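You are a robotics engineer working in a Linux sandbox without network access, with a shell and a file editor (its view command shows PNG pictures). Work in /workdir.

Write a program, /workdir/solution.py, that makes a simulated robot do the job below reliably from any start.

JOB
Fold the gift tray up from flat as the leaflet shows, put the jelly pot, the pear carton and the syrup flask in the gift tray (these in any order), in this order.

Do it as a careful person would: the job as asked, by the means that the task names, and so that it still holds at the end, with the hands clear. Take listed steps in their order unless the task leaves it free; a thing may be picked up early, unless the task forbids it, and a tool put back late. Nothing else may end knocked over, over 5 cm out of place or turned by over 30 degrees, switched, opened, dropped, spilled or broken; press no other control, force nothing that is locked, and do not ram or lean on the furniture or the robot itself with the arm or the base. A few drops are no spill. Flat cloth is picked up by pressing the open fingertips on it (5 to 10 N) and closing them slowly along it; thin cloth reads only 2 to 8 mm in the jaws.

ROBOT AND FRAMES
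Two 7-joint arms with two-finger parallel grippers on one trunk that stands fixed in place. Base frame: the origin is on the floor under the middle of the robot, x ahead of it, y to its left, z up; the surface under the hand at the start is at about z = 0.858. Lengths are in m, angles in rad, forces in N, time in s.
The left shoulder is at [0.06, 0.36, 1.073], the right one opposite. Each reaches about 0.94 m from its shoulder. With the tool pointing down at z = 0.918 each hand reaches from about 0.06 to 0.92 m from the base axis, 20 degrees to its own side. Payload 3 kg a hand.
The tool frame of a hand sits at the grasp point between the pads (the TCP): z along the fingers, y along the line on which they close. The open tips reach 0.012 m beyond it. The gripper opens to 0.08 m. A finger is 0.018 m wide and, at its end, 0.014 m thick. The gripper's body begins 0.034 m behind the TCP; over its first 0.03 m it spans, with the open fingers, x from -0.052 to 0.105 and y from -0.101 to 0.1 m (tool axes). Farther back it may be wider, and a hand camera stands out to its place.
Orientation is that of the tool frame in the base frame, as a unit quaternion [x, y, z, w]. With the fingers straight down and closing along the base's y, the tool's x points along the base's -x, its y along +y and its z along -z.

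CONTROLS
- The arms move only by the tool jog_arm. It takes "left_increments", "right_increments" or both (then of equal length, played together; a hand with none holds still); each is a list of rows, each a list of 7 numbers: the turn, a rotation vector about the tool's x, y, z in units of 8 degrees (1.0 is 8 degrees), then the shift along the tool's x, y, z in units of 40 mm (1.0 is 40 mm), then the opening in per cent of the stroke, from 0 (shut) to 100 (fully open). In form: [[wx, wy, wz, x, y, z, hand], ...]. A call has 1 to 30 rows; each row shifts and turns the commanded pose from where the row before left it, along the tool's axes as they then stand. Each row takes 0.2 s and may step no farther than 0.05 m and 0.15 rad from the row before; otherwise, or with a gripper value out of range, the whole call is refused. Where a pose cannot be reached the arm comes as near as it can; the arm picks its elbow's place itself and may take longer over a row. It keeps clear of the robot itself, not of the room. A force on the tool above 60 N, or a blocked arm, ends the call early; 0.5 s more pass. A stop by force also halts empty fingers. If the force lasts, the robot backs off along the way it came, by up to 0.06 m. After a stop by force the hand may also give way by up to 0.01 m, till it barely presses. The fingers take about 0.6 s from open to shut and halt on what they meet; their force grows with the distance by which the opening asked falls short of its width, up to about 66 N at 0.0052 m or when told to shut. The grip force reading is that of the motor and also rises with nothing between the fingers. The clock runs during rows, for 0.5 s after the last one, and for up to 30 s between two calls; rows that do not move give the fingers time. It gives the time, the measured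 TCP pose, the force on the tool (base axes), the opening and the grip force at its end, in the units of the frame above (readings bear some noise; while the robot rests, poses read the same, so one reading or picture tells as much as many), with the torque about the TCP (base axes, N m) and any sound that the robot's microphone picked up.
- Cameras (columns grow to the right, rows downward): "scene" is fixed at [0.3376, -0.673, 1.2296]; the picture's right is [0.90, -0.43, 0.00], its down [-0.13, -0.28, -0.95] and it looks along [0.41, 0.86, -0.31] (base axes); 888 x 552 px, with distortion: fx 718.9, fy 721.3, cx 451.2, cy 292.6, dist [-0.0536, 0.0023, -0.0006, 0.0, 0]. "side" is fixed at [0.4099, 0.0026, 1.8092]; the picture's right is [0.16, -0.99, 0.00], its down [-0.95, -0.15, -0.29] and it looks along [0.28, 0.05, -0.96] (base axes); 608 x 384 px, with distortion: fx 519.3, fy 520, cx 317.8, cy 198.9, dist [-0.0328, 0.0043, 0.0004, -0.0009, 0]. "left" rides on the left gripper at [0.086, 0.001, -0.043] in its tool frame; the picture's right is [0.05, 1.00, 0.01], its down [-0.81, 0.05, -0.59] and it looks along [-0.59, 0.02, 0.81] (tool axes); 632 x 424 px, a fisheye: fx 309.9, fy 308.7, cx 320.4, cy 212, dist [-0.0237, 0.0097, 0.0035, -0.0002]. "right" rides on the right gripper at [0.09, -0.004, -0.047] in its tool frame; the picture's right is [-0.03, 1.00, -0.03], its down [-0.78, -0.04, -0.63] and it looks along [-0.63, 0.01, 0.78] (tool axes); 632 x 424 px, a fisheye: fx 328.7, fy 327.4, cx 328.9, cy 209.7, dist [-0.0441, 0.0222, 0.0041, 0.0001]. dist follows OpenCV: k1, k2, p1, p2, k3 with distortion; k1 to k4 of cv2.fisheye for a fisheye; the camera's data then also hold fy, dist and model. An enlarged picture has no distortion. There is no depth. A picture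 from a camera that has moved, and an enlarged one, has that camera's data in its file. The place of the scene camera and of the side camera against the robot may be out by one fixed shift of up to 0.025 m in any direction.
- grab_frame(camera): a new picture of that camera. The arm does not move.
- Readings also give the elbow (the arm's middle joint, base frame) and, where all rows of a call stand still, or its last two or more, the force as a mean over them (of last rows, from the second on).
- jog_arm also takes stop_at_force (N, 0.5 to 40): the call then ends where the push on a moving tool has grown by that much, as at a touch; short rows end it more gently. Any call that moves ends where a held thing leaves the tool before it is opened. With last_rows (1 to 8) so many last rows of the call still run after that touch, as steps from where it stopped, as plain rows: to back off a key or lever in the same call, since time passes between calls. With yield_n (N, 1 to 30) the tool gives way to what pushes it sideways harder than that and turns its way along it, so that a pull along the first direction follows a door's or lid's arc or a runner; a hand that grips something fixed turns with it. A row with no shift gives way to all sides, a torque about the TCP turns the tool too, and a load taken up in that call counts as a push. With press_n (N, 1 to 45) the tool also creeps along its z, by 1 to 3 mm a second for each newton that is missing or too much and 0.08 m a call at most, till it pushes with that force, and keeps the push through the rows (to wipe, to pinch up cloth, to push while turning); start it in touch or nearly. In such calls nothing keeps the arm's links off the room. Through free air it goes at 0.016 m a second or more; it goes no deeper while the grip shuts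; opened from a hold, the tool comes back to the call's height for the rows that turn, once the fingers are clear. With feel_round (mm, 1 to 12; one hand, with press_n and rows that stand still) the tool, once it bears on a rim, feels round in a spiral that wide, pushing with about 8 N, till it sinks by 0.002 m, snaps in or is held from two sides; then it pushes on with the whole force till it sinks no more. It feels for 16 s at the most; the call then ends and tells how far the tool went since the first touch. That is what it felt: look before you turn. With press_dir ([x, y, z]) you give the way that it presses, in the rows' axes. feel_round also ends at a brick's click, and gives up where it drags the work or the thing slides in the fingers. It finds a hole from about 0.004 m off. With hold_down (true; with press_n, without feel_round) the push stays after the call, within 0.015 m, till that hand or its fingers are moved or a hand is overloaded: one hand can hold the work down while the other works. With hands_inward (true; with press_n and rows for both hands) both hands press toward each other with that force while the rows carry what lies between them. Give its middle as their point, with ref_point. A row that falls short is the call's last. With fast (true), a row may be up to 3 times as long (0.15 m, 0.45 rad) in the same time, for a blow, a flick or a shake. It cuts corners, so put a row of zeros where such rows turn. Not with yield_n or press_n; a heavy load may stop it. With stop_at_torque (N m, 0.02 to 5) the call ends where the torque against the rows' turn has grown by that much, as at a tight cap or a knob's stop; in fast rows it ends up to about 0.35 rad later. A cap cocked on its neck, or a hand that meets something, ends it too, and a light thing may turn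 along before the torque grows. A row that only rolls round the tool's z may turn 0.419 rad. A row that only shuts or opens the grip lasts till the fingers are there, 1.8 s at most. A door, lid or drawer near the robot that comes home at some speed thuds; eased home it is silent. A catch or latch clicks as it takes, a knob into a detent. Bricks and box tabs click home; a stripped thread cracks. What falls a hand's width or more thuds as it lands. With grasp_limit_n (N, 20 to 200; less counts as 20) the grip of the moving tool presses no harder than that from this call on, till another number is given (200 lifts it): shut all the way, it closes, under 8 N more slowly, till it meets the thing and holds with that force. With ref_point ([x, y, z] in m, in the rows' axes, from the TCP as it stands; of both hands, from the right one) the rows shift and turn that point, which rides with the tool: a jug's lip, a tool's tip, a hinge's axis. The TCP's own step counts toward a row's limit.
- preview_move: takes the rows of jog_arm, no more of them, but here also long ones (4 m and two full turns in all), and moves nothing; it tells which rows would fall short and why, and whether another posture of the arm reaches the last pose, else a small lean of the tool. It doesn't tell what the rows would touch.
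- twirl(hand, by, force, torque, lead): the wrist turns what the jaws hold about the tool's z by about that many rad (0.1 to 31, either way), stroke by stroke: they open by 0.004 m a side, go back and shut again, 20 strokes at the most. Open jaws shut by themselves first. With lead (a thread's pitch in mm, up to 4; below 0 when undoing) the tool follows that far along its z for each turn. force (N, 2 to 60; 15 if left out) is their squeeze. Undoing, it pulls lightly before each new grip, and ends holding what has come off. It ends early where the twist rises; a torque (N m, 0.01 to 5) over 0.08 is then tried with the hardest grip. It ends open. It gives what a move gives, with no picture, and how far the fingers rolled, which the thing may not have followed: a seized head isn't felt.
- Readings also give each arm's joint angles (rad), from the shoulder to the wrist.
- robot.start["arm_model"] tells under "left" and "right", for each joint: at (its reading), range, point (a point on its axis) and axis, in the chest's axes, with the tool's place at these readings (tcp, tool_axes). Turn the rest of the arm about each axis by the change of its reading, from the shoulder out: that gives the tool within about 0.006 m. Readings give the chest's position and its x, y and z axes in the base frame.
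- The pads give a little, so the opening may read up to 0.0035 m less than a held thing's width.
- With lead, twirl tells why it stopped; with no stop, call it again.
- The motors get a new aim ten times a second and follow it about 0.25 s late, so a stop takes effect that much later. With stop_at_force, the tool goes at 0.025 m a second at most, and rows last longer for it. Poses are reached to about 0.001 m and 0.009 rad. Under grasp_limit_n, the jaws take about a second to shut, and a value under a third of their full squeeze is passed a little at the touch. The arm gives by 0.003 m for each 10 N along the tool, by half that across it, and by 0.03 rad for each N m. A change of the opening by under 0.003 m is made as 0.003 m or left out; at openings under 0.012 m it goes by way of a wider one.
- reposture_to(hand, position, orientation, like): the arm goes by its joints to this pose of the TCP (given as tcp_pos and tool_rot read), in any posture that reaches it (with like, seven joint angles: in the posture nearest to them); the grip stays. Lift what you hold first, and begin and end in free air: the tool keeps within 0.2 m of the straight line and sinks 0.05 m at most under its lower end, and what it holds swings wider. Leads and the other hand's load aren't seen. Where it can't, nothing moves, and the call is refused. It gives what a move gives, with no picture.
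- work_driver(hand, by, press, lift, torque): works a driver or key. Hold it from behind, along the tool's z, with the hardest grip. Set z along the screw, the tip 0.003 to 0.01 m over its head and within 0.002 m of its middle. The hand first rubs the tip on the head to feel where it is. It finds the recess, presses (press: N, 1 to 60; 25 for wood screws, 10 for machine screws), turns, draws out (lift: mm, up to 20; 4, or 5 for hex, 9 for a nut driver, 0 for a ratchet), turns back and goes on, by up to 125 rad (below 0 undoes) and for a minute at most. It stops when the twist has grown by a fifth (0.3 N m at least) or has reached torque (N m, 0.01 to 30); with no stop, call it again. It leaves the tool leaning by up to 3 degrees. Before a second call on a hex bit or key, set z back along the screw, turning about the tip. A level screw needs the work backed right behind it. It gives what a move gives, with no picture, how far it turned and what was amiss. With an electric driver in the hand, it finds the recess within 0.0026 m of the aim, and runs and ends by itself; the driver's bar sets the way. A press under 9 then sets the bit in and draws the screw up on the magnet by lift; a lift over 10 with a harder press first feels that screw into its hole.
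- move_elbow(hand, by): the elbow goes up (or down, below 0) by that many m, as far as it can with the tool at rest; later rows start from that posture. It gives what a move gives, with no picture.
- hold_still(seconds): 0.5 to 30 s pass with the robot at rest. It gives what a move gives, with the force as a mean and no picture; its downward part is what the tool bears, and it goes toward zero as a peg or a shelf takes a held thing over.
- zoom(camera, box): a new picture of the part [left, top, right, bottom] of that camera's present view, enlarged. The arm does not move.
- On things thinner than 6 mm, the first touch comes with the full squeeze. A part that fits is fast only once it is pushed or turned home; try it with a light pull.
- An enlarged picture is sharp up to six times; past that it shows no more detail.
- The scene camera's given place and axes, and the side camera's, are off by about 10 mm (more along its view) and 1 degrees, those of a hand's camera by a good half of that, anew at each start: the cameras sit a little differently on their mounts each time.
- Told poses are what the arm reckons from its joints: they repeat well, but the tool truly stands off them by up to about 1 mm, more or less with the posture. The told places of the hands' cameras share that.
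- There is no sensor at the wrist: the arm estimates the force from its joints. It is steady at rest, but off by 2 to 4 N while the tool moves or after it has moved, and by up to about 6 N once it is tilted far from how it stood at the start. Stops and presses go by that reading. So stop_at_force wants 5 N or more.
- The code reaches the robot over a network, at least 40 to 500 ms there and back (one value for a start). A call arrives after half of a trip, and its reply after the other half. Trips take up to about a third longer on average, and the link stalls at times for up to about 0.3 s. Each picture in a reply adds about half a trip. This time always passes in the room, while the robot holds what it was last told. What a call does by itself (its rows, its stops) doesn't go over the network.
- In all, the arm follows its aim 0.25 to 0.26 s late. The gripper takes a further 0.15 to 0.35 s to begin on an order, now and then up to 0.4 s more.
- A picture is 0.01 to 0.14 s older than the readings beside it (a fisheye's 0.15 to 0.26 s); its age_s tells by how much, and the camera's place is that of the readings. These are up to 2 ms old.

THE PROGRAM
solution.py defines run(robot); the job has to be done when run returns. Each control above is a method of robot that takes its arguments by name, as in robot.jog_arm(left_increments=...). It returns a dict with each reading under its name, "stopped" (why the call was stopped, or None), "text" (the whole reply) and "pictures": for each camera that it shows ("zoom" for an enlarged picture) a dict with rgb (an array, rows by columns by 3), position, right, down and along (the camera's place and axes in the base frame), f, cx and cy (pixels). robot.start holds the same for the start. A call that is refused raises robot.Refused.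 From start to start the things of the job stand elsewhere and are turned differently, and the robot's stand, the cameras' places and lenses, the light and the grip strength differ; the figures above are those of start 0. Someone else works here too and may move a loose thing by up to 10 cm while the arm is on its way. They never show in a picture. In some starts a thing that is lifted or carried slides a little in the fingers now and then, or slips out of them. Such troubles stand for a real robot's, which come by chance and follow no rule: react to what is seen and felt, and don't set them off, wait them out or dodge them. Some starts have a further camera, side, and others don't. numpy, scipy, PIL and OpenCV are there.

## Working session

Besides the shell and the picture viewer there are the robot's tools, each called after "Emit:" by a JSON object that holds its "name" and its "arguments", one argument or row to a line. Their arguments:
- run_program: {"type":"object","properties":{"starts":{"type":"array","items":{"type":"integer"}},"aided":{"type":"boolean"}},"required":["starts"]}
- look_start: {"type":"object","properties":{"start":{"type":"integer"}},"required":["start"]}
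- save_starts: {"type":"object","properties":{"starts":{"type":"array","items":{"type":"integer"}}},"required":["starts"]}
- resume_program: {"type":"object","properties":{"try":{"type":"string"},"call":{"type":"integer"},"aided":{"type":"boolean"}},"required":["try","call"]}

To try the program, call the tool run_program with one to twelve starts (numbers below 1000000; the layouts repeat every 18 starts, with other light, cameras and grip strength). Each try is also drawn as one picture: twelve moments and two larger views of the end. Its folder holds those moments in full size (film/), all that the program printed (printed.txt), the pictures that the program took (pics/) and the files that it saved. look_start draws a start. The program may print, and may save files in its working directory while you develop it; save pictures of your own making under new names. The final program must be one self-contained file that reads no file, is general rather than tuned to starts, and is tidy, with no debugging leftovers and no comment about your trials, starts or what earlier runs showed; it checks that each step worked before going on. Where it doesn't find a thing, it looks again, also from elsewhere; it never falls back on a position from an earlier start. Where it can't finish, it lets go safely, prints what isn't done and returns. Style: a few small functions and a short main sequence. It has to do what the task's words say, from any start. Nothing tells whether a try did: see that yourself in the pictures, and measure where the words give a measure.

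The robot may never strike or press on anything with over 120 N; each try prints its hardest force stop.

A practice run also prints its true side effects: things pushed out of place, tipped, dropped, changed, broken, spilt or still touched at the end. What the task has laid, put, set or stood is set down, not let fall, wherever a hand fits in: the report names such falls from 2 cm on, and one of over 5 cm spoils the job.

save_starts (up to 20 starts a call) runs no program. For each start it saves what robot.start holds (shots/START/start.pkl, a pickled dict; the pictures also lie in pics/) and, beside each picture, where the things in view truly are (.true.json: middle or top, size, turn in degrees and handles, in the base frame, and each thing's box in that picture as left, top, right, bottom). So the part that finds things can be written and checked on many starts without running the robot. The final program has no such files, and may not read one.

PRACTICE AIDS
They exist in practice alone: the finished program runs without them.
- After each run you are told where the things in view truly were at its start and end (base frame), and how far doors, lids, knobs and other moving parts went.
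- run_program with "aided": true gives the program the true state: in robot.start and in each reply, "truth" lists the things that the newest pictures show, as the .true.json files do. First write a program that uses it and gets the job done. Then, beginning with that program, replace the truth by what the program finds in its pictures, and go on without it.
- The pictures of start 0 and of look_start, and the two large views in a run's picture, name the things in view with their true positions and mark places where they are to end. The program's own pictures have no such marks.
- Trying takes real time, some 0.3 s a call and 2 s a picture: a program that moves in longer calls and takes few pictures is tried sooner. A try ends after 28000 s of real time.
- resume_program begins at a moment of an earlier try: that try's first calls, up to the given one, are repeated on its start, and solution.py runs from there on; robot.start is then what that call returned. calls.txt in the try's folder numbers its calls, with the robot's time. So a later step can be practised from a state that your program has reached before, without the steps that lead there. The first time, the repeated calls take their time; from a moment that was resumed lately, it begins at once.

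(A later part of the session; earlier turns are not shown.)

```bash
cd /workdir && ls && wc -l src/*.py && cat src/a_base.py
```

```text
brief.sh
det.sh
dev
ends.sh
l2.sh
last.sh
mont.py
pics
pics.sh
runs
shots
show.sh
solution.py
src
start0
v
  236 src/a_base.py
  167 src/b_see.py
  129 src/c_plan.py
  237 src/d_fold.py
   82 src/e_items.py
  223 src/f_fill.py
   17 src/g_main.py
 1091 total
"""Fold the gift tray up from its flat blank, then stand the pot, the carton and the flask in it.

Lengths are in mm and angles in degrees. The tray's own axes are u (along it, to the robot's
left), v (across it, away from the robot) and z (up from the table). An end is named by the
sign s of its u, a long wall by the sign w of its v.
"""
from collections import namedtuple
from contextlib import suppress
from dataclasses import dataclass, field, replace
from functools import cache
from itertools import product

import cv2
import numpy as np
from scipy import ndimage, optimize
from scipy.spatial import distance
from scipy.spatial.transform import Rotation

UP = np.array([0., 0., 1.])
HAND = {1: "left", -1: "right"}
SHOULDER = {"left": np.array([60, 360, 1073]), "right": np.array([60, -360, 1073])}
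TABLE = 860                                 # rough height of the table, until it has been felt
TIP, FINGER, STROKE = 12, 14, 80            # fingertip beyond the TCP, its thickness, full opening
CARD, WALL = 3, 48.5                        # thickness of the card, height of a long wall
HALF_U, HALF_V, EAR_U = 113.2, 66.5, 110    # creases of the end walls, long walls and ears

Pose = namedtuple("Pose", "p R gap")


class Trouble(Exception):
    """A step did not go as planned."""


class OutOfReach(Trouble):
    """An arm fell short of a pose."""


# ---------------------------------------------------------------- geometry

def unit(v):
    return np.asarray(v, float) / np.linalg.norm(v)


def cos_sin(angle):
    return np.cos(np.radians(angle)), np.sin(np.radians(angle))


def turn(axis, angle):
    return Rotation.from_rotvec(unit(axis) * np.radians(angle)).as_matrix()


def tool(z, x):
    """Tool axes with the fingers along z and the camera on the side of x."""
    z = unit(z)
    x = unit(x - z * (z @ x))
    return np.column_stack([x, np.cross(z, x), z])


def fingertip(point, R, side, gap, back=0):
    """The pose that puts a tip edge of the finger on that side on point: its pad's, or its back's."""
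    x = -9 * np.sign(R[2, 0]) if abs(R[2, 0]) > .05 else 0
    return Pose(point - R @ [x, np.sign(R[:, 1] @ side) * (gap / 2 + back), TIP], R, gap)


def down(yaw=0, tilt=0):
    """Fingers down and camera toward the robot; then turned, and the fingers tilted away from the camera."""
    return turn(UP, yaw) @ turn([0, 1, 0], 180 - tilt)


def slack(hand, p, R):
    """How much farther than that pose the arm could still stretch."""
    way = SHOULDER[hand] - p + 207 * R[:, 2]
    axial = way @ R[:, 2]
    return 700 - np.hypot(axial, np.sqrt(way @ way - axial ** 2) - 88)


def above(hand, pose, height):
    """The pose at that height, drawn in toward the shoulder as far as the arm needs."""
    p = np.r_[pose.p[:2], height]
    while slack(hand, p, pose.R) < 3:
        p[:2] += unit((SHOULDER[hand] - p)[:2])
    return pose._replace(p=p)


def lowered(pose, by):
    return pose._replace(p=pose.p - by * UP)


def other(hand):
    return "left" if hand == "right" else "right"


@dataclass
class Tray:
    """Where the tray lies, and how far each of its creases is folded."""
    x: float
    y: float
    yaw: float
    z: float
    folds: dict = field(default_factory=dict)

    @property
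    def u(self):
        return np.array([*cos_sin(self.yaw + 90), 0])

    @property
    def v(self):
        return np.array([*cos_sin(self.yaw), 0])

    def at(self, u, v, z):
        return np.array([self.x, self.y, self.z + z]) + u * self.u + v * self.v

    def local(self, points):
        return (points - self.at(0, 0, 0)) @ np.column_stack([self.u, self.v, UP])

    def angle(self, *crease):
        return self.folds.get(crease, 0.)

    def folded(self, folds):
        return replace(self, folds={**self.folds, **folds})


# ---------------------------------------------------------------- moving the arms

class Rig:
    """Moves the hands through absolute poses, and keeps the newest readings."""

    def __init__(self, robot):
        self.robot, self.reply, self.clicks = robot, robot.start, 0
        self.sent = {hand: self.pose(hand) for hand in HAND.values()}
        self.aim = dict(self.sent)
        self.mounts = {hand: np.zeros(6) for hand in HAND.values()}

    def pose(self, hand):
        return Pose(1000 * np.array(self.reply[hand + "_tcp_pos"]),
                    Rotation.from_quat(self.reply[hand + "_tool_rot"]).as_matrix(),
                    float(np.clip(1000 * self.reply[hand + "_finger_gap"], 0, STROKE)))

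    def force(self, hand):
        return np.array(self.reply[hand + "_ft_force"])

    def settle(self, *hands):
        """In free air: count further rows from where the hands are, which takes out their error."""
        for hand in hands:
            self.sent[hand] = self.pose(hand)._replace(gap=self.sent[hand].gap)

    def steps(self, paths, step):
        """Cut the paths into rows, as (number of the waypoint, pose of each hand)."""
        here = {hand: self.sent[hand] for hand in paths}
        for k in range(max(map(len, paths.values()))):
            there = {hand: path[min(k, len(path) - 1)] for hand, path in paths.items()}
            shift = {hand: there[hand].p - here[hand].p for hand in paths}
            spin = {hand: Rotation.from_matrix(here[hand].R.T @ there[hand].R).as_rotvec() for hand in paths}
            n = 1 + int(max(max(np.linalg.norm(shift[h]) / step, np.linalg.norm(spin[h]) / .14) for h in paths))
            for t in np.arange(1, n + 1) / n:
                yield k, {h: Pose(here[h].p + t * shift[h], here[h].R @ Rotation.from_rotvec(t * spin[h]).as_matrix(),
                                  there[h].gap) for h in paths}
            here = there

    def send(self, steps, options):
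        rows = {hand + "_increments": [] for hand in steps[0][1]}
        sent = dict(self.sent)
        for _, poses in steps:
            for hand, pose in poses.items():
                p, R, _ = sent[hand]
                spin = Rotation.from_matrix(R.T @ pose.R).as_rotvec(degrees=True)
                rows[hand + "_increments"].append(np.r_[spin / 8, (pose.p - p) @ R / 40, 100 * pose.gap / STROKE].tolist())
                sent[hand] = pose
        self.reply = self.robot.jog_arm(**rows, **options)
        self.sent = sent
        self.clicks += self.reply["text"].count("click")

    def go(self, paths, step=40, carrying=False, **options):
        """Run each hand through its list of poses. Returns whether a wanted touch ended the move."""
        paths = {**{hand: [aim] for hand, aim in self.aim.items() if np.abs(aim.p - self.sent[hand].p).max() > 2}, **paths}
        self.aim.update({hand: path[-1] for hand, path in paths.items()})
        todo = list(self.steps(paths, step))
        for _ in range(len(todo) // 30 + 6):
            now, todo = todo[:30], todo[30:]
            self.send(now, options)
            why = self.reply["stopped"]
            if why:
                self.settle(*HAND.values())
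            if why and "left the tool" in why and not carrying:
                row = int(why.split("row ")[1].split()[0]) if "row " in why else len(now)
                reached = now[min(row, len(now)) - 1][0]
                paths = {**{hand: [aim] for hand, aim in self.aim.items()},
                         **{hand: path[min(reached, len(path) - 1):] for hand, path in paths.items()}}
                todo = list(self.steps(paths, step))
            elif why or "out of reach" in self.reply["text"]:
                self.aim = dict(self.sent)
                if why and "stop_at_force" in options and "left the tool" not in why:
                    return True
                raise Trouble(why) if why else OutOfReach("a pose is out of reach")
            if not todo:
                return False
        raise Trouble("a move was stopped again and again")

    def rise(self, height):
        """Lift both hands straight up to that height at least, slowly at first."""
        low = {hand: aim._replace(p=np.r_[self.pose(hand).p[:2], max(aim.p[2], self.pose(hand).p[2])])
               for hand, aim in self.aim.items() if aim.p[2] < height - 5}
        if low:
            self.go({hand: [above(hand, a, min(a.p[2] + z, height)) for z in (0, 6, 14, 30, 1000)]
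                     for hand, a in low.items()})

    def hover(self, poses, height, margin=20):
        """Bring the hands over their poses at that height, then down to a margin above them."""
        self.go({hand: [above(hand, a, height), above(hand, a, a.p[2] + margin)] for hand, a in poses.items()})
        self.settle(*poses)

    def spread_elbow(self):
        """Swing the left elbow outward, which keeps the two wrists apart. The hand has to be well clear."""
        like = [1.3, -.6, -1.27, 2.33, -.65, 1.13, self.reply["left_joint angles"][6] + .4]
        self.reply = self.robot.reposture_to(hand="left", position=self.reply["left_tcp_pos"],
                                             orientation=self.reply["left_tool_rot"], like=like)
        self.settle("left")

    def keep_elbow_out(self):
        """The elbow creeps back as the hand moves: lower it again, with the hand at rest."""
        aside = unit(np.cross(UP, self.pose("left").p - SHOULDER["left"]))
        out = (np.array(self.reply["left_elbow"]) - SHOULDER["left"] / 1000) @ aside
        if 0 < out < .14:
            self.reply = self.robot.move_elbow(hand="left", by=float(out ** 2 - .18 ** 2) / .6)
            self.settle("left")

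    def view(self, hand):
        return View(hand, self.robot.grab_frame(camera=hand)["pictures"][hand], self.mounts[hand])

    def look(self, poses):
        """Take a picture from each hand's pose, given as place and axes, or from as near to it as it gets."""
        self.rise(min(p[2] for p, _ in poses.values()) - 20)
        with suppress(OutOfReach):
            self.go({hand: [self.aim[hand]._replace(p=p), Pose(p, R, STROKE)] for hand, (p, R) in poses.items()})
        self.settle(*poses)
        return [self.view(hand) for hand in poses]
```

```bash
cd /workdir && cat src/b_see.py src/c_plan.py
```

```text
# ---------------------------------------------------------------- seeing the tray

# A quarter of the flat blank's edges as (u, v) corners, listed by the creases that they swing on.
EDGES = {(): [[(104.7, 48), (104.7, 23)], [(108.8, 23), (108.8, 48)]],
         ("wall",): [[(0, 115), (110, 115)]],
         ("ear", "wall"): [[(111, 112.8), (148, 110.8), (173, 97), (173, 74)]],
         ("outer",): [[(113, 0), (113, 20)], [(113, 51), (113, 66)], [(118, 68.3), (162, 68.3)]],
         ("top", "outer"): [[(160, 0), (160, 64)]],
         ("inner", "top", "outer"): [[(168, 64), (215, 61.2), (215, 50)], [(215, 21), (215, 0)]]}
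CREASE_U = {"ear": EAR_U, "outer": HALF_U, "top": 161.2, "inner": 168}


class View:
    """A hand camera's picture. Its mount error is a shift and a turn in the camera's own axes."""

    def __init__(self, hand, picture, mount):
        self.hand, self.lens = hand, picture
        self.rgb = cv2.GaussianBlur(np.asarray(picture["rgb"], np.float32), (0, 0), .8) + 4
        self.red = self.rgb[..., 0] / (self.rgb[..., 0] + self.rgb[..., 1])
        logs = np.log(self.rgb)
        self.tints = logs[..., ::2] - logs[..., 1:2]
        self.tints -= np.median(self.tints[:len(logs) // 2], axis=(0, 1))
        self.remount(mount)

    def remount(self, mount):
        told = np.column_stack([self.lens[axis] for axis in ("right", "down", "along")])
        self.p = 1000 * np.array(self.lens["position"]) + told @ mount[:3]
        self.R = told @ Rotation.from_rotvec(mount[3:], degrees=True).as_matrix()

    def pixels(self, points):
        x, y, z = np.moveaxis((points - self.p) @ self.R, -1, 0)
        r = np.hypot(x, y) + 1e-9
        t = np.arctan2(r, z)
        scale = t * np.polyval([*self.lens["dist"][::-1], 1], t * t) / r
        return np.stack([self.lens["cx"] + self.lens["f"] * scale * x, self.lens["cy"] + self.lens["fy"] * scale * y], -1)

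    def tint(self, points):
        """How much redder and bluer than the wood, which fills most of the view, those points look."""
        return sample(self.tints, self.pixels(points))


def sample(image, pixels):
    """The image's values at those pixels; NaN outside it."""
    flat = pixels.reshape(-1, 2).astype(np.float32)
    grid = np.resize(flat, (len(flat) // 1024 + 1, 1024, 2))
    values = cv2.remap(image, grid, None, cv2.INTER_LINEAR, borderValue=[np.nan] * 4)
    return values.reshape(-1, *image.shape[2:])[:len(flat)].reshape(pixels.shape[:-1] + image.shape[2:])


def crease_of(panel, s, w):
    return {"wall": (panel, w), "ear": (panel, s, w)}.get(panel, (panel, s))


@cache
def flat_edges(spacing):
    """Along the flat blank's edges: a point, one just beyond the edge and one just over the card."""
    runs = []
    for panels, s, w in product(EDGES, (1, -1), (1, -1)):
        triples = []
        for a, b in (side for corners in EDGES[panels] for side in zip(np.array(corners), corners[1:])):
            n = max(1, round(np.linalg.norm(b - a) / spacing))
            out = np.cross(UP, unit([*(b - a), 0]))
            triples += [np.r_[a + t * (b - a), 0] + [0 * UP, out, UP] for t in (np.arange(n) + .5) / n]
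        runs.append(([crease_of(panel, s, w) for panel in panels], np.array(triples) * [s, w, 1]))
    return runs


def edges(tray, spacing=5):
    """Points on the card's edges as it is folded now, the ways out of the card, and its normals."""
    runs = []
    for creases, triples in flat_edges(spacing):
        for crease in creases:
            way = crease[1] * np.eye(3)[int(crease[0] == "wall")]
            pivot = way * CREASE_U.get(crease[0], HALF_V)
            triples = (triples - pivot) @ turn([way[1], -way[0], 0], tray.angle(*crease)).T + pivot
        runs.append(triples)
    points, beyond, over = np.moveaxis(np.concatenate(runs) @ [tray.u, tray.v, UP], 1, 0)
    return points + tray.at(0, 0, CARD / 2), beyond - points, over - points


def on_face(view, points, normals):
    return points + CARD / 2 * normals * np.sign(((view.p - points) * normals).sum(-1, keepdims=True))


def contrast(views, tray, reach, shifts=np.zeros((1, 3))):
    """How well the red ends at the card's edges, from 0 to 1, for each shift of the tray."""
    points, outs, normals = edges(tray, 5 if reach < 5 else 20)
    drops = []
    for view in views:
        face = on_face(view, points, normals) + shifts[:, None]
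        drops.append(sample(view.red, view.pixels(face - reach * outs)) - sample(view.red, view.pixels(face + reach * outs)))
    return np.nan_to_num(np.clip(np.array(drops) / .08, -1, 1)).mean((0, 2))


def search_tray(views, tray, span, swing):
    """Try all places within span of the guess, turned by up to swing."""
    for step in (12, 4):
        ticks = step * np.arange(-(span // step), span // step + 1)
        shifts = np.array(list(product(ticks, ticks, [0])))
        yaws = tray.yaw + np.arange(-swing, swing + 1, step / 2)
        scores = np.array([contrast(views, replace(tray, yaw=yaw), 1.3 * step, shifts) for yaw in yaws])
        i, j = np.unravel_index(scores.argmax(), scores.shape)
        tray, span, swing = replace(tray, x=tray.x + shifts[j, 0], y=tray.y + shifts[j, 1], yaw=yaws[i]), 20, 8
    return tray


def search_fold(views, tray, crease):
    """Try all angles of one crease; for an end wall, together with those of its inner wall."""
    if crease[0] == "outer":
        shapes = [(a, .1 * b, .9 * b) for a in range(0, 75, 3) for b in range(0, 130, 7)] + [(90, 90, 90)]
        choices = [dict(zip([crease, ("top", crease[1]), ("inner", crease[1])], shape)) for shape in shapes]
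    else:
        choices = [{crease: a} for a in range(-80 if crease[0] == "ear" else 0, 100, 2)]
    return max(map(tray.folded, choices), key=lambda choice: contrast(views, choice, 2)[0])


def match_edges(view, tray, reach):
    """For the edge points that show: their numbers, the pixels where the red ends, and the way across."""
    points, outs, normals = edges(tray)
    face = on_face(view, points, normals)
    pixels = view.pixels(face)
    way = (view.pixels(face + np.cross(outs, normals)) - pixels) @ [[0, 1], [-1, 0]]
    way /= np.linalg.norm(way, axis=1, keepdims=True) + 1e-9
    spread = (way * (view.pixels(face + outs) - pixels)).sum(1, keepdims=True)
    way *= np.sign(spread)
    offsets = np.arange(-reach, reach + .1, .25)
    line = pixels[:, None] + offsets[:, None] * way[:, None]
    drop = np.nan_to_num(sample(view.red, line - 1.5 * way[:, None]) - sample(view.red, line + 1.5 * way[:, None]))
    best = drop.argmax(1)
    seen = np.flatnonzero((drop.max(1) > .04) & (abs(offsets[best]) < reach) & (abs(spread[:, 0]) > .15))
    return seen, line[seen, best[seen]], way[seen]


def fit_tray(views, tray, creases=(), mounts=None):
    """Fit the tray's place and those creases to the edges seen; with mounts, correct these as well."""
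    hands = list(mounts or ())
    guess = np.array([tray.x, tray.y, tray.yaw, *(tray.angle(*crease) for crease in creases), *np.zeros(6 * len(hands))])
    leeway = np.array([20] * (3 + len(creases)) + [4, 4, 4, .5, .5, .5] * len(hands))

    def model(x):
        for hand, mount in zip(hands, x[3 + len(creases):].reshape(-1, 6)):
            mounts[hand] = mount
        for view in views if hands else ():
            view.remount(mounts[view.hand])
        return Tray(*x[:3], tray.z, {**tray.folds, **dict(zip(creases, x[3:]))})

    def misses(x):
        points, _, normals = edges(model(x))
        return np.concatenate([((view.pixels(on_face(view, points[seen], normals[seen])) - pixels) * way).sum(1)
                               for view, (seen, pixels, way) in zip(views, matches)] + [(x - guess) / leeway])

    x = guess
    for reach in (16, 10, 6, 4, 3) if hands else (8, 4, 3):
        matches = [match_edges(view, model(x), reach) for view in views]
        x = optimize.least_squares(misses, x, loss="cauchy", f_scale=reach / 5, x_scale=leeway, max_nfev=12).x
    return model(x)


def read_tray(views, tray, creases=()):
    """Find the tray near where it was, and measure those creases."""
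    for span, swing in (120, 36), (12, 6):
        tray = fit_tray(views, search_tray(views, tray, span, swing))
        for crease in creases:
            tray = search_fold(views, tray, crease)
    return fit_tray(views, tray, [*creases, *[("inner", crease[1]) for crease in creases if crease[0] == "outer"]])


# ---------------------------------------------------------------- making room

CELL = 4
GRID = np.stack(np.meshgrid(np.arange(200., 1000, CELL), np.arange(-600., 800, CELL), [0.], indexing="ij"), -1)[:, :, 0]
SURVEY = [((400, 560, 0), (420, 20, 0)), ((420, 300, 0), (400, -280, 0)), ((600, 420, -80), (600, -120, 80))]
# As (u, v): what the hands need while they fold, and what they and the blank take up while it slides.
FOLD_ROOM = [(s * u * share, w * v * share) for s, w, share in product((1, -1), (1, -1), (1, .8, .6))
             for u, v in [(300, 0), (300, 35), (265, 70), (265, 110), (220, 135), (190, 190), (140, 210), (60, 240), (0, 240)]]
CAGE_ROOM = [(246, 60), (246, 105), (195, 110), (145, 125), (-246, -60), (-246, -115), (-190, -150), (-145, -190)]
SLIDE_ROOM = CAGE_ROOM[1::2] + [(s * u, w * v) for s, w in product((1, -1), (1, -1))
                                for u, v in [(220, 0), (220, 30), (218, 62), (175, 100), (110, 115), (40, 115)]]

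# Each cell's distance from the nearest thing, the middle of the board, and points on the other things' feet.
Table = namedtuple("Table", "room board clutter")


def find_blank(rig):
    """Look over the whole table, twice if need be. Returns the blank and the views."""
    for _ in range(2):
        views = [view for poses in SURVEY for view in rig.look(
            {hand: (np.array([x, y, TABLE + 290.]), down(yaw)) for hand, (x, y, yaw) in zip(HAND.values(), poses)})]
        tray = fit_tray(views, search_tray(views, Tray(620, 150, 0, TABLE), 264, 90), mounts=rig.mounts)
        if contrast(views[-2:], tray, 2)[0] > .3:
            return tray, views
    raise Trouble("the flat tray is not to be seen")


def map_table(views, tray):
    """Find the blue board, and all else on the table that is neither wood nor blank."""
    cells = GRID + UP * tray.z
    tints = np.ma.masked_invalid([view.tint(cells) for view in views])
    tints[np.array([np.linalg.norm(cells - view.p, axis=-1) > 1.8 * (view.p[2] - tray.z) for view in views])] = np.ma.masked
    counts = (abs(tray.local(cells)[..., :2]) > [226, 126]).any(-1) & (cells[..., 0] > 380)
    blue = ndimage.binary_opening((tints[..., 1] - tints[..., 0]).max(0).filled(0) > .55, iterations=2)
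    patches = ndimage.label(blue & counts & (np.linalg.norm(cells - tray.at(0, 0, 0), axis=-1) < 480))[0]
    board = (patches == np.bincount(patches[patches > 0], minlength=2)[1:].argmax() + 1)
    odd = np.ma.median(np.hypot(tints[..., 0], tints[..., 1]), 0).filled(0) > .2
    taken = ndimage.binary_opening(odd & counts, iterations=2) | board
    room = CELL * (ndimage.distance_transform_edt(~taken) - ndimage.distance_transform_edt(taken))
    clutter = cells[taken & (CELL * ndimage.distance_transform_edt(~board) > 40)][::3]
    return Table(room, cells[board].mean(0) if board.any() else tray.at(0, 0, 0) - [0, 300, 0], clutter)


def clearances(room, tray, outline):
    points = tray.at(0, 0, 0) + np.array(outline) @ [tray.u, tray.v]
    return ndimage.map_coordinates(room, ((points - GRID[0, 0]) / CELL).T[:2], order=1, mode="nearest")


def choose_place(room, tray):
    """The place for folding that both arms reach and that has the most room."""
    def worth(place):
        reach = slack("right", place.at(-115, 130, 150), across(place, -1))
        return (min(clearances(room, place, FOLD_ROOM).min(), 45) + 3 * min(reach, 0)
                - .3 * abs(place.x - 500) - .05 * abs(place.y - min(tray.y, 200)) - .6 * abs(place.yaw))

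    return max((Tray(*place, tray.z) for place in product((490, 500, 515), range(20, 311, 10), range(-10, 16, 5))), key=worth)


def choose_way(room, tray, goal, diagonal):
    """A way to the goal, bowed as far as it takes to keep the blank off its neighbours."""
    start, end = np.array([[t.x, t.y, t.yaw] for t in (tray, goal)])
    outline = np.array(SLIDE_ROOM) * [diagonal, 1]

    def way(bow):
        return [Tray(*(start + t * (end - start) + 4 * t * (1 - t) * bow * [15, 15, 5]), tray.z) for t in np.linspace(0, 1, 13)]

    def cost(bow):
        return sum((np.maximum(25 - clearances(room, place, outline), 0) ** 2).sum() for place in way(bow)) + 10 * bow @ bow

    return way(min(map(np.array, product(range(-3, 4), repeat=3)), key=cost))


def notch(tray, s, diagonal, play=12, z=0):
    """A fingertip in a notch between ear and flap; two opposite ones cage the blank without squeezing it."""
    v, tilt = (64 + play, -15) if s == diagonal else (-73 - play, 0)
    return fingertip(tray.at(s * (173 + play), v, z), along(tray, -4 * s, tilt), s * tray.u, STROKE)


def choose_diagonal(room, tray, attempt):
    """Of the pairs of notches within reach, the one with more room; on every second attempt, the other."""
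    reached = [d for d in (1, -1) if all(slack(HAND[s], *notch(tray, s, d)[:2]) > 5 for s in HAND)] or [1, -1]
    reached.sort(key=lambda d: -clearances(room, tray, np.array(CAGE_ROOM) * [d, 1]).min())
    return reached[attempt % len(reached)]


def slide_blank(rig, room, tray, goal, diagonal):
    """Feel for the table in two notches, then lead the blank to the goal. Returns the table's height."""
    def cage(*stations):
        return {HAND[s]: [notch(place, s, diagonal, play, z) for place, play, z in stations] for s in HAND}

    def levels():
        return np.array([rig.pose(HAND[s]).p[2] - notch(tray, s, diagonal).p[2] for s in HAND])

    rig.hover({HAND[s]: notch(tray, s, diagonal) for s in HAND}, tray.z + 180, 25)
    touched = [rig.go({hand: path}, step=4, stop_at_force=7) for hand, path in cage((tray, 12, -25)).items()]
    if not all(touched) or np.ptp(levels()) > 4:
        raise Trouble("the table was not felt in both notches")
    z = levels().mean() - 2
    rig.go(cage((tray, 12, z), (tray, 0, z)), step=5)
    rig.go(cage(*[(place, 0, z) for place in choose_way(room, tray, goal, diagonal)], (goal, 10, z)), step=15)
    return tray.z + levels().mean() - 1


def calibrate(rig, tray):
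    """Seen with the hands turned three ways, the flat blank tells how the cameras truly sit."""
    views = [view for z, left, right in ((170, across(tray, 1), across(tray, -1)), (230, along(tray), along(tray)),
                                         (170, across(tray, 1), slanted(tray)))
             for view in rig.look({"left": (tray.at(140, 0, z), left), "right": (tray.at(-140, 0, z), right)})]
    tray = fit_tray(views, search_tray(views, tray, 48, 12), mounts=rig.mounts)
    return tray, min(contrast([view], tray, 2)[0] for view in views) > .35


def bring_blank(rig):
    """Slide the blank to where both hands can work on it. Returns it and the map of the table."""
    for attempt in range(4):
        rig.mounts = {hand: np.zeros(6) for hand in HAND.values()}
        tray, views = find_blank(rig)
        table = map_table(views, tray)
        goal = choose_place(table.room, tray)
        try:
            goal.z = slide_blank(rig, table.room, tray, goal, choose_diagonal(table.room, tray, attempt))
            tray, sure = calibrate(rig, goal)
            if sure and np.abs([tray.x - goal.x, tray.y - goal.y, 2 * (tray.yaw - goal.yaw)]).max() < 15:
                return tray, table
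        except Trouble as trouble:
            print(f"Sliding the blank broke off: {trouble}")
    raise Trouble("the blank could not be brought within reach")
```

```bash
cd /workdir && cat src/d_fold.py src/e_items.py
```

```text
# ---------------------------------------------------------------- folding

def across(tray, s, roll=0):
    """Fingers down and closing across the tray, camera toward the end s."""
    return turn(tray.u, roll) @ tool(-UP, s * tray.u)


def slanted(tray, roll=0):
    """The right hand leaning away from the left one, so that both fit over the tray's middle."""
    return turn(tray.u, roll) @ tool(tray.u - UP, tray.u)


def along(tray, roll=0, tilt=0):
    """Fingers down and closing along the tray, camera toward the robot."""
    return turn(tray.u, tilt) @ turn(tray.v, roll) @ tool(-UP, -tray.v)


def steady(tray, u):
    """One finger on the floor at u, the near wall between the jaws."""
    return fingertip(tray.at(u, -30, CARD), across(tray, np.sign(u), 12), tray.v, STROKE, FINGER)


def press(rig, hand, force):
    """Press down harder and harder, giving way sideways, up to that force or until something clicks."""
    clicks = rig.clicks
    for _ in range(14):
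        felt, aim = rig.force(hand), rig.aim[hand]
        if np.linalg.norm(felt) > force or rig.clicks > clicks:
            return
        rig.go({hand: [aim._replace(p=aim.p + [*.15 * felt[:2], -np.clip((force - felt[2]) / 6, 1.5, 5)])]}, step=2)


def take_places(rig, tray, worker, start, hold, force):
    """The worker goes to its start, and the other hand presses the card onto the table."""
    holder = other(worker)
    rig.hover({holder: hold, worker: start}, tray.z + 150)
    rig.keep_elbow_out()
    rig.go({holder: [lowered(hold, 4)], worker: [start]}, step=4)
    press(rig, holder, force)


def crease_wall(rig, tray, w, attempt):
    """A flat wall offers no hold: pin it down and tilt the rest of the blank up by its far edge."""
    edge = np.array([2 * HALF_V, 0]) + WALL * np.array(cos_sin(max(tray.angle("wall", -w), 0)))
    radius, slope = np.hypot(*edge), np.degrees(np.arctan2(edge[1], edge[0]))
    under, bite = min(.7 * edge[1], 6), 5 + 1.5 * attempt

    def pad(angle, depth, z):
        c, s = cos_sin(angle + slope)
        point = tray.at(5, w * (HALF_V - radius * c + depth), radius * s - under + z)
        return fingertip(point, across(tray, 1, -3 * w), -w * tray.v, STROKE)

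    hold = fingertip(tray.at(-5, w * 99, CARD), slanted(tray, -5 * w), -w * tray.v, 50 if w > 0 else STROKE, FINGER)
    take_places(rig, tray, "left", pad(0, -8, 1.2), hold, 42)
    rig.go({"left": [pad(0, -1, .8), pad(0, 1, -1), pad(0, bite, -1), pad(0, bite, 0)]}, step=3)
    rig.go({"left": [pad(a, bite + .15 * min(a, 20), 1.2) for a in np.linspace(4.2, 42, 10)]}, step=8)
    rig.go({"left": [pad(a, 5, 1.2) for a in (35, 30, 25, 20)] + [pad(20, -20, 0)]}, step=12)


def fold_wall(rig, tray, w, attempt):
    """Push a long wall up and far over, so that it springs back to about upright."""
    worker = HAND[-w]
    R = slanted(tray) if w > 0 else across(tray, 1)

    def back(out, z):
        gap = np.clip(2 * (15 - out), 0, STROKE if w > 0 else 30)
        return fingertip(tray.at(-w * 30, w * (HALF_V + out), z), R, -w * tray.v, gap, FINGER)

    def arc(angle):
        c, s = cos_sin(angle)
        if angle <= 90:
            return back(WALL * c + 1.5 * s - 4, max(2, WALL * s - 8))
        return back(42 * c - 2.5 * s, 1.5 + 40 * s - 1.5 * c)

    hold = fingertip(tray.at(w * 30, -w * 30, CARD), across(tray, 1, 12) if w > 0 else slanted(tray, -4),
                     w * tray.v, STROKE, FINGER)
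    take_places(rig, tray, worker, back(60, 2), hold, 38)
    rig.go({worker: [arc(a) for a in (15, 22, *range(30, 171, 10))]}, step=6)
    for angle in (177, 183, 188, 192):
        if rig.force(worker)[2] < 24:
            rig.go({worker: [arc(angle)]}, step=4)
    rig.go({worker: [arc(a) for a in range(155, 64, -15)]}, step=12)


def fold_ears(rig, tray, s, attempt):
    """Sweep the ears at one end inward, well past square."""
    worker = HAND[s]

    def tips(w, angle, z):
        c, n = cos_sin(angle)
        off = 1.5 + 9 * abs(n) + FINGER * abs(c)
        return Pose(tray.at(s * (EAR_U + 40 * c + off * n), w * (HALF_V + 2 - 40 * n + off * c), z + TIP), across(tray, s), 0)

    take_places(rig, tray, worker, tips(1, -65, 65), steady(tray, -80 * s), 28)
    for w in (1, -1):
        rig.go({worker: [tips(w, -65, 65), tips(w, -65, 30)]}, step=20)
        rig.go({worker: [tips(w, a, 30) for a in np.linspace(-50, 157, 14)]}, step=12)
        rig.go({worker: [tips(w, a, 30) for a in (120, 95, 70, 55)] + [tips(w, 55, 65)]}, step=20)


def raise_end(rig, tray, s, attempt):
    """Curl the flap's edge up with a pad, take it again from below and swing the end wall up.

    A flap that ducks under the finger is bent enough afterwards to be taken farther down.
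    """
    worker = HAND[s]

    def pad(*points, bite=0):
        return [fingertip(tray.at(s * (u - bite), 0, z), along(tray, -s * np.interp(u, (100, 175), (12, 3))),
                          s * tray.u, np.interp(u, (100, 175), (34, 56))) for u, z in points]

    take_places(rig, tray, worker, *pad((223, 1.2)), steady(tray, -65 * s), 44)
    rig.go({worker: pad((216, .8), (214, -1)) + pad((210.5, -1), (210.5, 0), bite=attempt)}, step=3)
    rig.go({worker: pad((209, 7), (206, 14), (203, 20.5), (199, 27), (192.5, 34), (186, 38), bite=attempt)}, step=10)
    heights = (15, 22, 26, 39, 50, 57, 60, 59) if attempt % 2 else (22, 33, 41, 52, 61, 67, 69, 68)
    swing = zip((196, 180, 170, 159, 146, 130, 113, 102), heights)
    rig.go({worker: pad((203, 31), (218, 18), (219, 6), (209, 7), *swing)}, step=6)
    rig.go({worker: [a._replace(gap=34) for a in pad((130, 70), (160, 72), (185, 74), (190, 110))]}, step=15)


def astride(tray, s, inner, outer, z, tilt=0):
    """The jaws astride an end wall, their pads that far from the tray's middle and their tips that high."""
    return Pose(tray.at(s * (inner + outer) / 2, 0, z + TIP), along(tray, 0, tilt), outer - inner)


def press_home(rig, tray, s, pinch, force):
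    """Press on the wall's top with the palm, so that the tabs click into their slots.

    Meanwhile the jaws keep the tabs over the slots. They pinch lightly, since they also brake the wall.
    """
    worker, rest = HAND[s], astride(tray, s, 105, 118, 7, 4)
    rig.go({other(worker): [lowered(steady(tray, -75 * s), 7)]}, step=3)
    rig.go({worker: [rest] * 3 + [rest._replace(gap=pinch)] * 4}, step=3)
    press(rig, worker, force)
    rig.go({worker: [lowered(rig.aim[worker], -3)]})


def lock_end(rig, tray, s, attempt):
    """Roll the inner wall over the ears, pinch it upright and press it home."""
    worker = HAND[s]

    def jaws(*stations):
        return [astride(tray, s, *station) for station in stations]

    curl = tray.angle("top", s) + tray.angle("inner", s) if attempt else 0
    if curl > 100:
        sweep = jaws((100, 180, 66), (85, 165, 66), (85, 165, 30), (65, 145, 32),
                     *[(inner, 119, 46) for inner in range(39, 82, 6)], (84, 116, 45), (88, 116, 39), (89, 117, 32))
    else:
        z = 72 if curl < 65 else 62
        sweep = jaws((224, 224, 38), (174, 174, z - 8), (149, 169, z), (127, 167, z + 2), (109, 159, z - 2), (94, 138, 62),
                     (78, 130, 56), (83, 130, 52), (87, 129, 46), (89, 128, 37))
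    take_places(rig, tray, worker, sweep[0], steady(tray, -75 * s), 33)
    if rig.go({worker: sweep}, step=7, stop_at_force=22):
        raise Trouble("the end wall does not give way")
    # The outer pad keeps off the wall until the step in the finger has passed the wall's top.
    rig.go({worker: jaws((90, 128, 28)) * 2}, step=4)
    if tray.local(rig.pose(worker).p)[2] > 39 + TIP:
        raise Trouble("the inner wall jams")
    rig.go({worker: jaws((90, 123, 27, 4), (91, 119, 25, 4), (95, 119, 20, 4), (98, 119, 13, 4))}, step=3)
    for pinch in (8.5, 9.3, 7.5, 8.5, 6):
        if not rig.clicks:
            with suppress(Trouble):
                press_home(rig, tray, s, pinch, 50)
    press_home(rig, tray, s, 13, 38)
    rig.go({worker: jaws(*[(105, 118, 7, 4)] * 3, *[(80, 140, 7, 4)] * 4)}, step=3)


def let_go(rig):
    """Stop pushing and open both hands where they are."""
    rig.settle(*HAND.values())
    rig.go({hand: [pose._replace(gap=STROKE)] * 4 for hand, pose in rig.sent.items()})


def inspect(rig, guesses, creases=(), slant=False):
    """Look at the tray from both ends; if it does not show, again from higher up."""
    tray = guesses[0]
    for height in (170, 240):
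        views = rig.look({"left": (tray.at(140, 0, height), across(tray, 1)),
                          "right": (tray.at(-140, 0, height), slanted(tray) if slant else across(tray, -1))})
        seen = max((read_tray(views, guess, creases) for guess in guesses), key=lambda t: contrast(views, t, 2)[0])
        if contrast(views, seen, 2)[0] > .3:
            return seen
    raise Trouble("the tray is not to be seen")


def try_step(rig, tray, step, side, attempt, expected):
    """Do a folding step once, then measure the long walls and the creases that it should have folded."""
    try:
        step(rig, tray, side, attempt)
    except Trouble as trouble:
        print(f"{step.__name__} broke off: {trouble}")
        let_go(rig)
    creases = [("wall", 1), ("wall", -1), *(crease for crease in expected if crease[0] in ("ear", "outer"))]
    return inspect(rig, [tray.folded(expected), tray], creases, slant=step in (crease_wall, fold_wall))


def work(rig, tray, step, side, expected, done):
    """Repeat a folding step until the pictures show that it is done."""
    for attempt in range(4):
        if not done(tray):
            tray = try_step(rig, tray, step, side, attempt, expected)
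    if not done(tray):
        raise Trouble(f"{step.__name__} did not work")
    return tray


def close_end(rig, tray, s):
    """Raise an end wall and lock it, until its tabs are heard to click home."""
    raised = {("outer", s): 36, ("inner", s): 38}
    locked = dict.fromkeys([("outer", s), ("top", s), ("inner", s)], 90)
    rig.clicks = 0
    for attempt in range(4):
        tray = work(rig, tray, raise_end, s, raised, lambda t: t.angle("outer", s) > 18)
        tray = try_step(rig, tray, lock_end, s, attempt, locked)
        if rig.clicks:
            return tray.folded({**locked, ("ear", s, 1): 90, ("ear", s, -1): 90})
    raise Trouble("an end wall does not lock")


def fold_tray(rig, tray):
    """The leaflet's order: long walls, ears, then each end wall up and its inner wall over and home."""
    rig.spread_elbow()
    for w in (1, -1):
        tray = work(rig, tray, crease_wall, w, {("wall", w): 15}, lambda t: t.angle("wall", w) > 8)
    for w in (-1, 1):
        upright = {("wall", w): 89, ("ear", 1, w): -38, ("ear", -1, w): -38}
        tray = work(rig, tray, fold_wall, w, upright, lambda t: t.angle("wall", w) > 83)
    rig.go({"right": [Pose(tray.at(-140, 0, 230), along(tray), STROKE)]})
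    for s in HAND:
        ears = {("ear", s, w): 84 for w in (1, -1)}
        tray = work(rig, tray, fold_ears, s, ears, lambda t: min(t.angle(*ear) for ear in ears) > 60)
    for s in HAND:
        tray = close_end(rig, tray, s)
    return tray


# ---------------------------------------------------------------- seeing the gifts

# Least and greatest length, width and height; the outline of a round one as (radius, height) shares;
# the tints that tell it from other things, by the share of its height at which they lie.
Kind = namedtuple("Kind", "name least most profile marks")
KINDS = [Kind("jelly pot", (41, 41, 55), (55, 55, 73), [(.96, 0), (.96, .8), (.97, 1)], {1: (0, -.5)}),
         Kind("pear carton", (49, 34, 75), (64, 46, 96), None, {1: (-.05, -.05)}),
         Kind("syrup flask", (36, 36, 115), (48, 48, 146),
              [(.98, 0), (.98, .58), (.85, .66), (.44, .8), (.44, .88), (.53, .885), (.53, 1)],
              {.6: (.55, .34), .9: (.15, -.55)})]
Gift = namedtuple("Gift", "kind x y foot yaw length width height")


def gift_edges(kind, shapes, eye):
    """Points on the edges of many guessed shapes, the edges' directions, and which face the eye."""
    x, y, foot, yaw, length, width, height = shapes.T[:, :, None, None]
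    base = np.concatenate([x, y, foot], -1)
    gaze = eye - base

    def flat(angle):
        return np.concatenate([np.cos(angle), np.sin(angle), 0 * angle], -1)

    if kind.profile is None:
        a, b = flat(np.radians(yaw)) * length / 2, flat(np.radians(yaw + 90)) * width / 2
        sides, parts, t = [a, b, -a, -b], [], np.linspace(.15, .85, 3)[:, None]
        shows = [((gaze - side) * side).sum(-1) > 0 for side in sides]
        for i, side in enumerate(sides):
            rim = base + side + (2 * t - 1) * sides[i - 1]
            parts += [(rim + height * UP, sides[i - 1], True), (rim, sides[i - 1], shows[i]),
                      (base + side + sides[i - 1] + t * height * UP, UP, shows[i] ^ shows[i - 1])]
    else:
        (radii, levels), facing = np.transpose(kind.profile), np.arctan2(gaze[..., 1:2], gaze[..., :1])
        ring, arc = np.radians(np.arange(0, 360, 24))[:, None], facing + np.linspace(-.8, .8, 3)[:, None]
        parts = [(base + height * UP + flat(ring) * radii[-1] * length / 2, flat(ring + np.pi / 2), True),
                 (base + flat(arc) * radii[0] * length / 2, flat(arc + np.pi / 2), True)]
        t = np.linspace(.1, .95, kind.most[2] // 14)[:, None]
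        r = np.interp(t, levels, radii) * length / 2
        slope = (np.interp(t + .01, levels, radii) * length / 2 - r) / (.01 * height)
        graze = (r + slope * (gaze[..., 2:] - t * height)) / np.hypot(gaze[..., :1], gaze[..., 1:2])
        for sign in (1, -1):
            way = flat(facing + sign * np.arccos(np.clip(graze, -1, 1)))
            parts.append((base + t * height * UP + r * way, UP + slope * way, abs(graze[..., 0]) < 1))
    points = [part[0] for part in parts]
    return (np.concatenate(points, 1), np.concatenate([np.broadcast_to(part[1], part[0].shape) for part in parts], 1),
            np.concatenate([np.broadcast_to(part[2], part[0].shape[:2]) for part in parts], 1))


def gift_scores(views, kind, shapes, reach):
    """How well each guessed shape fits: its edges should stand out from their surroundings, its tints match."""
    found, wanted, hues = 0, 20, []
    for view in views:
        points, ways, shows = gift_edges(kind, shapes, view.p)
        aside = np.cross(ways, points - view.p)
        pixels = view.pixels(points)
        aside = view.pixels(points + aside * reach / np.linalg.norm(aside, axis=-1, keepdims=True)) - pixels
        steps = np.linalg.norm(np.diff([np.log(sample(view.rgb, pixels + k * aside) + 12) for k in (-3, -1, 1, 3)], axis=0), axis=-1)
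        edge = np.tensordot([-.3, 1, -.3], steps / (steps + .12), 1)
        shows = shows & np.isfinite(edge)
        found, wanted = found + np.where(shows, edge, 0).sum(1), wanted + shows.sum(1)
        for share, mark in kind.marks.items():
            tint = view.tint(shapes[:, :3] + share * shapes[:, 6:] * UP)
            strength = np.maximum(np.linalg.norm(tint, axis=1, keepdims=True) / .65, 1)
            hues.append(np.linalg.norm(tint / strength - mark, axis=1))
    return found / wanted - .3 * np.ma.masked_invalid(np.clip(hues, .2, .8)).mean(0).filled(.8) + .06


def find_gift(views, kind, places, feet, size=None):
    """Breed the best fitting shape from guesses at the given places. Returns it and its score."""
    rng = np.random.default_rng(0)
    low, high = np.r_[-np.inf, -np.inf, feet[0], -np.inf, size or kind.least], np.r_[np.inf, np.inf, feet[1], np.inf, size or kind.most]
    shapes = np.column_stack([places, rng.uniform([feet[0], 0, *low[4:]], [feet[1], 180, *high[4:]], (len(places), 5))])
    for reach in np.geomspace(5, 1, 20):
        scores = np.concatenate([gift_scores(views, kind, part, reach) for part in np.array_split(shapes, len(shapes) // 500 + 1)])
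        shapes = shapes[np.argsort(-scores)]
        best_of_cell = np.unique(shapes[:, :2] // (.4 * reach ** 2), axis=0, return_index=True)[1]
        best = shapes[np.sort(best_of_cell)[:int(12 * reach ** 2)]]
        shapes = np.resize(best, (2000, 7))
        shapes[len(best):] += rng.normal(size=(2000 - len(best), 7)) * reach * [.5, .5, .6, .7 * reach, .6, .6, 1.2]
        shapes = np.clip(shapes, low, high)
    return Gift(kind, *best[0]), scores.max()
```

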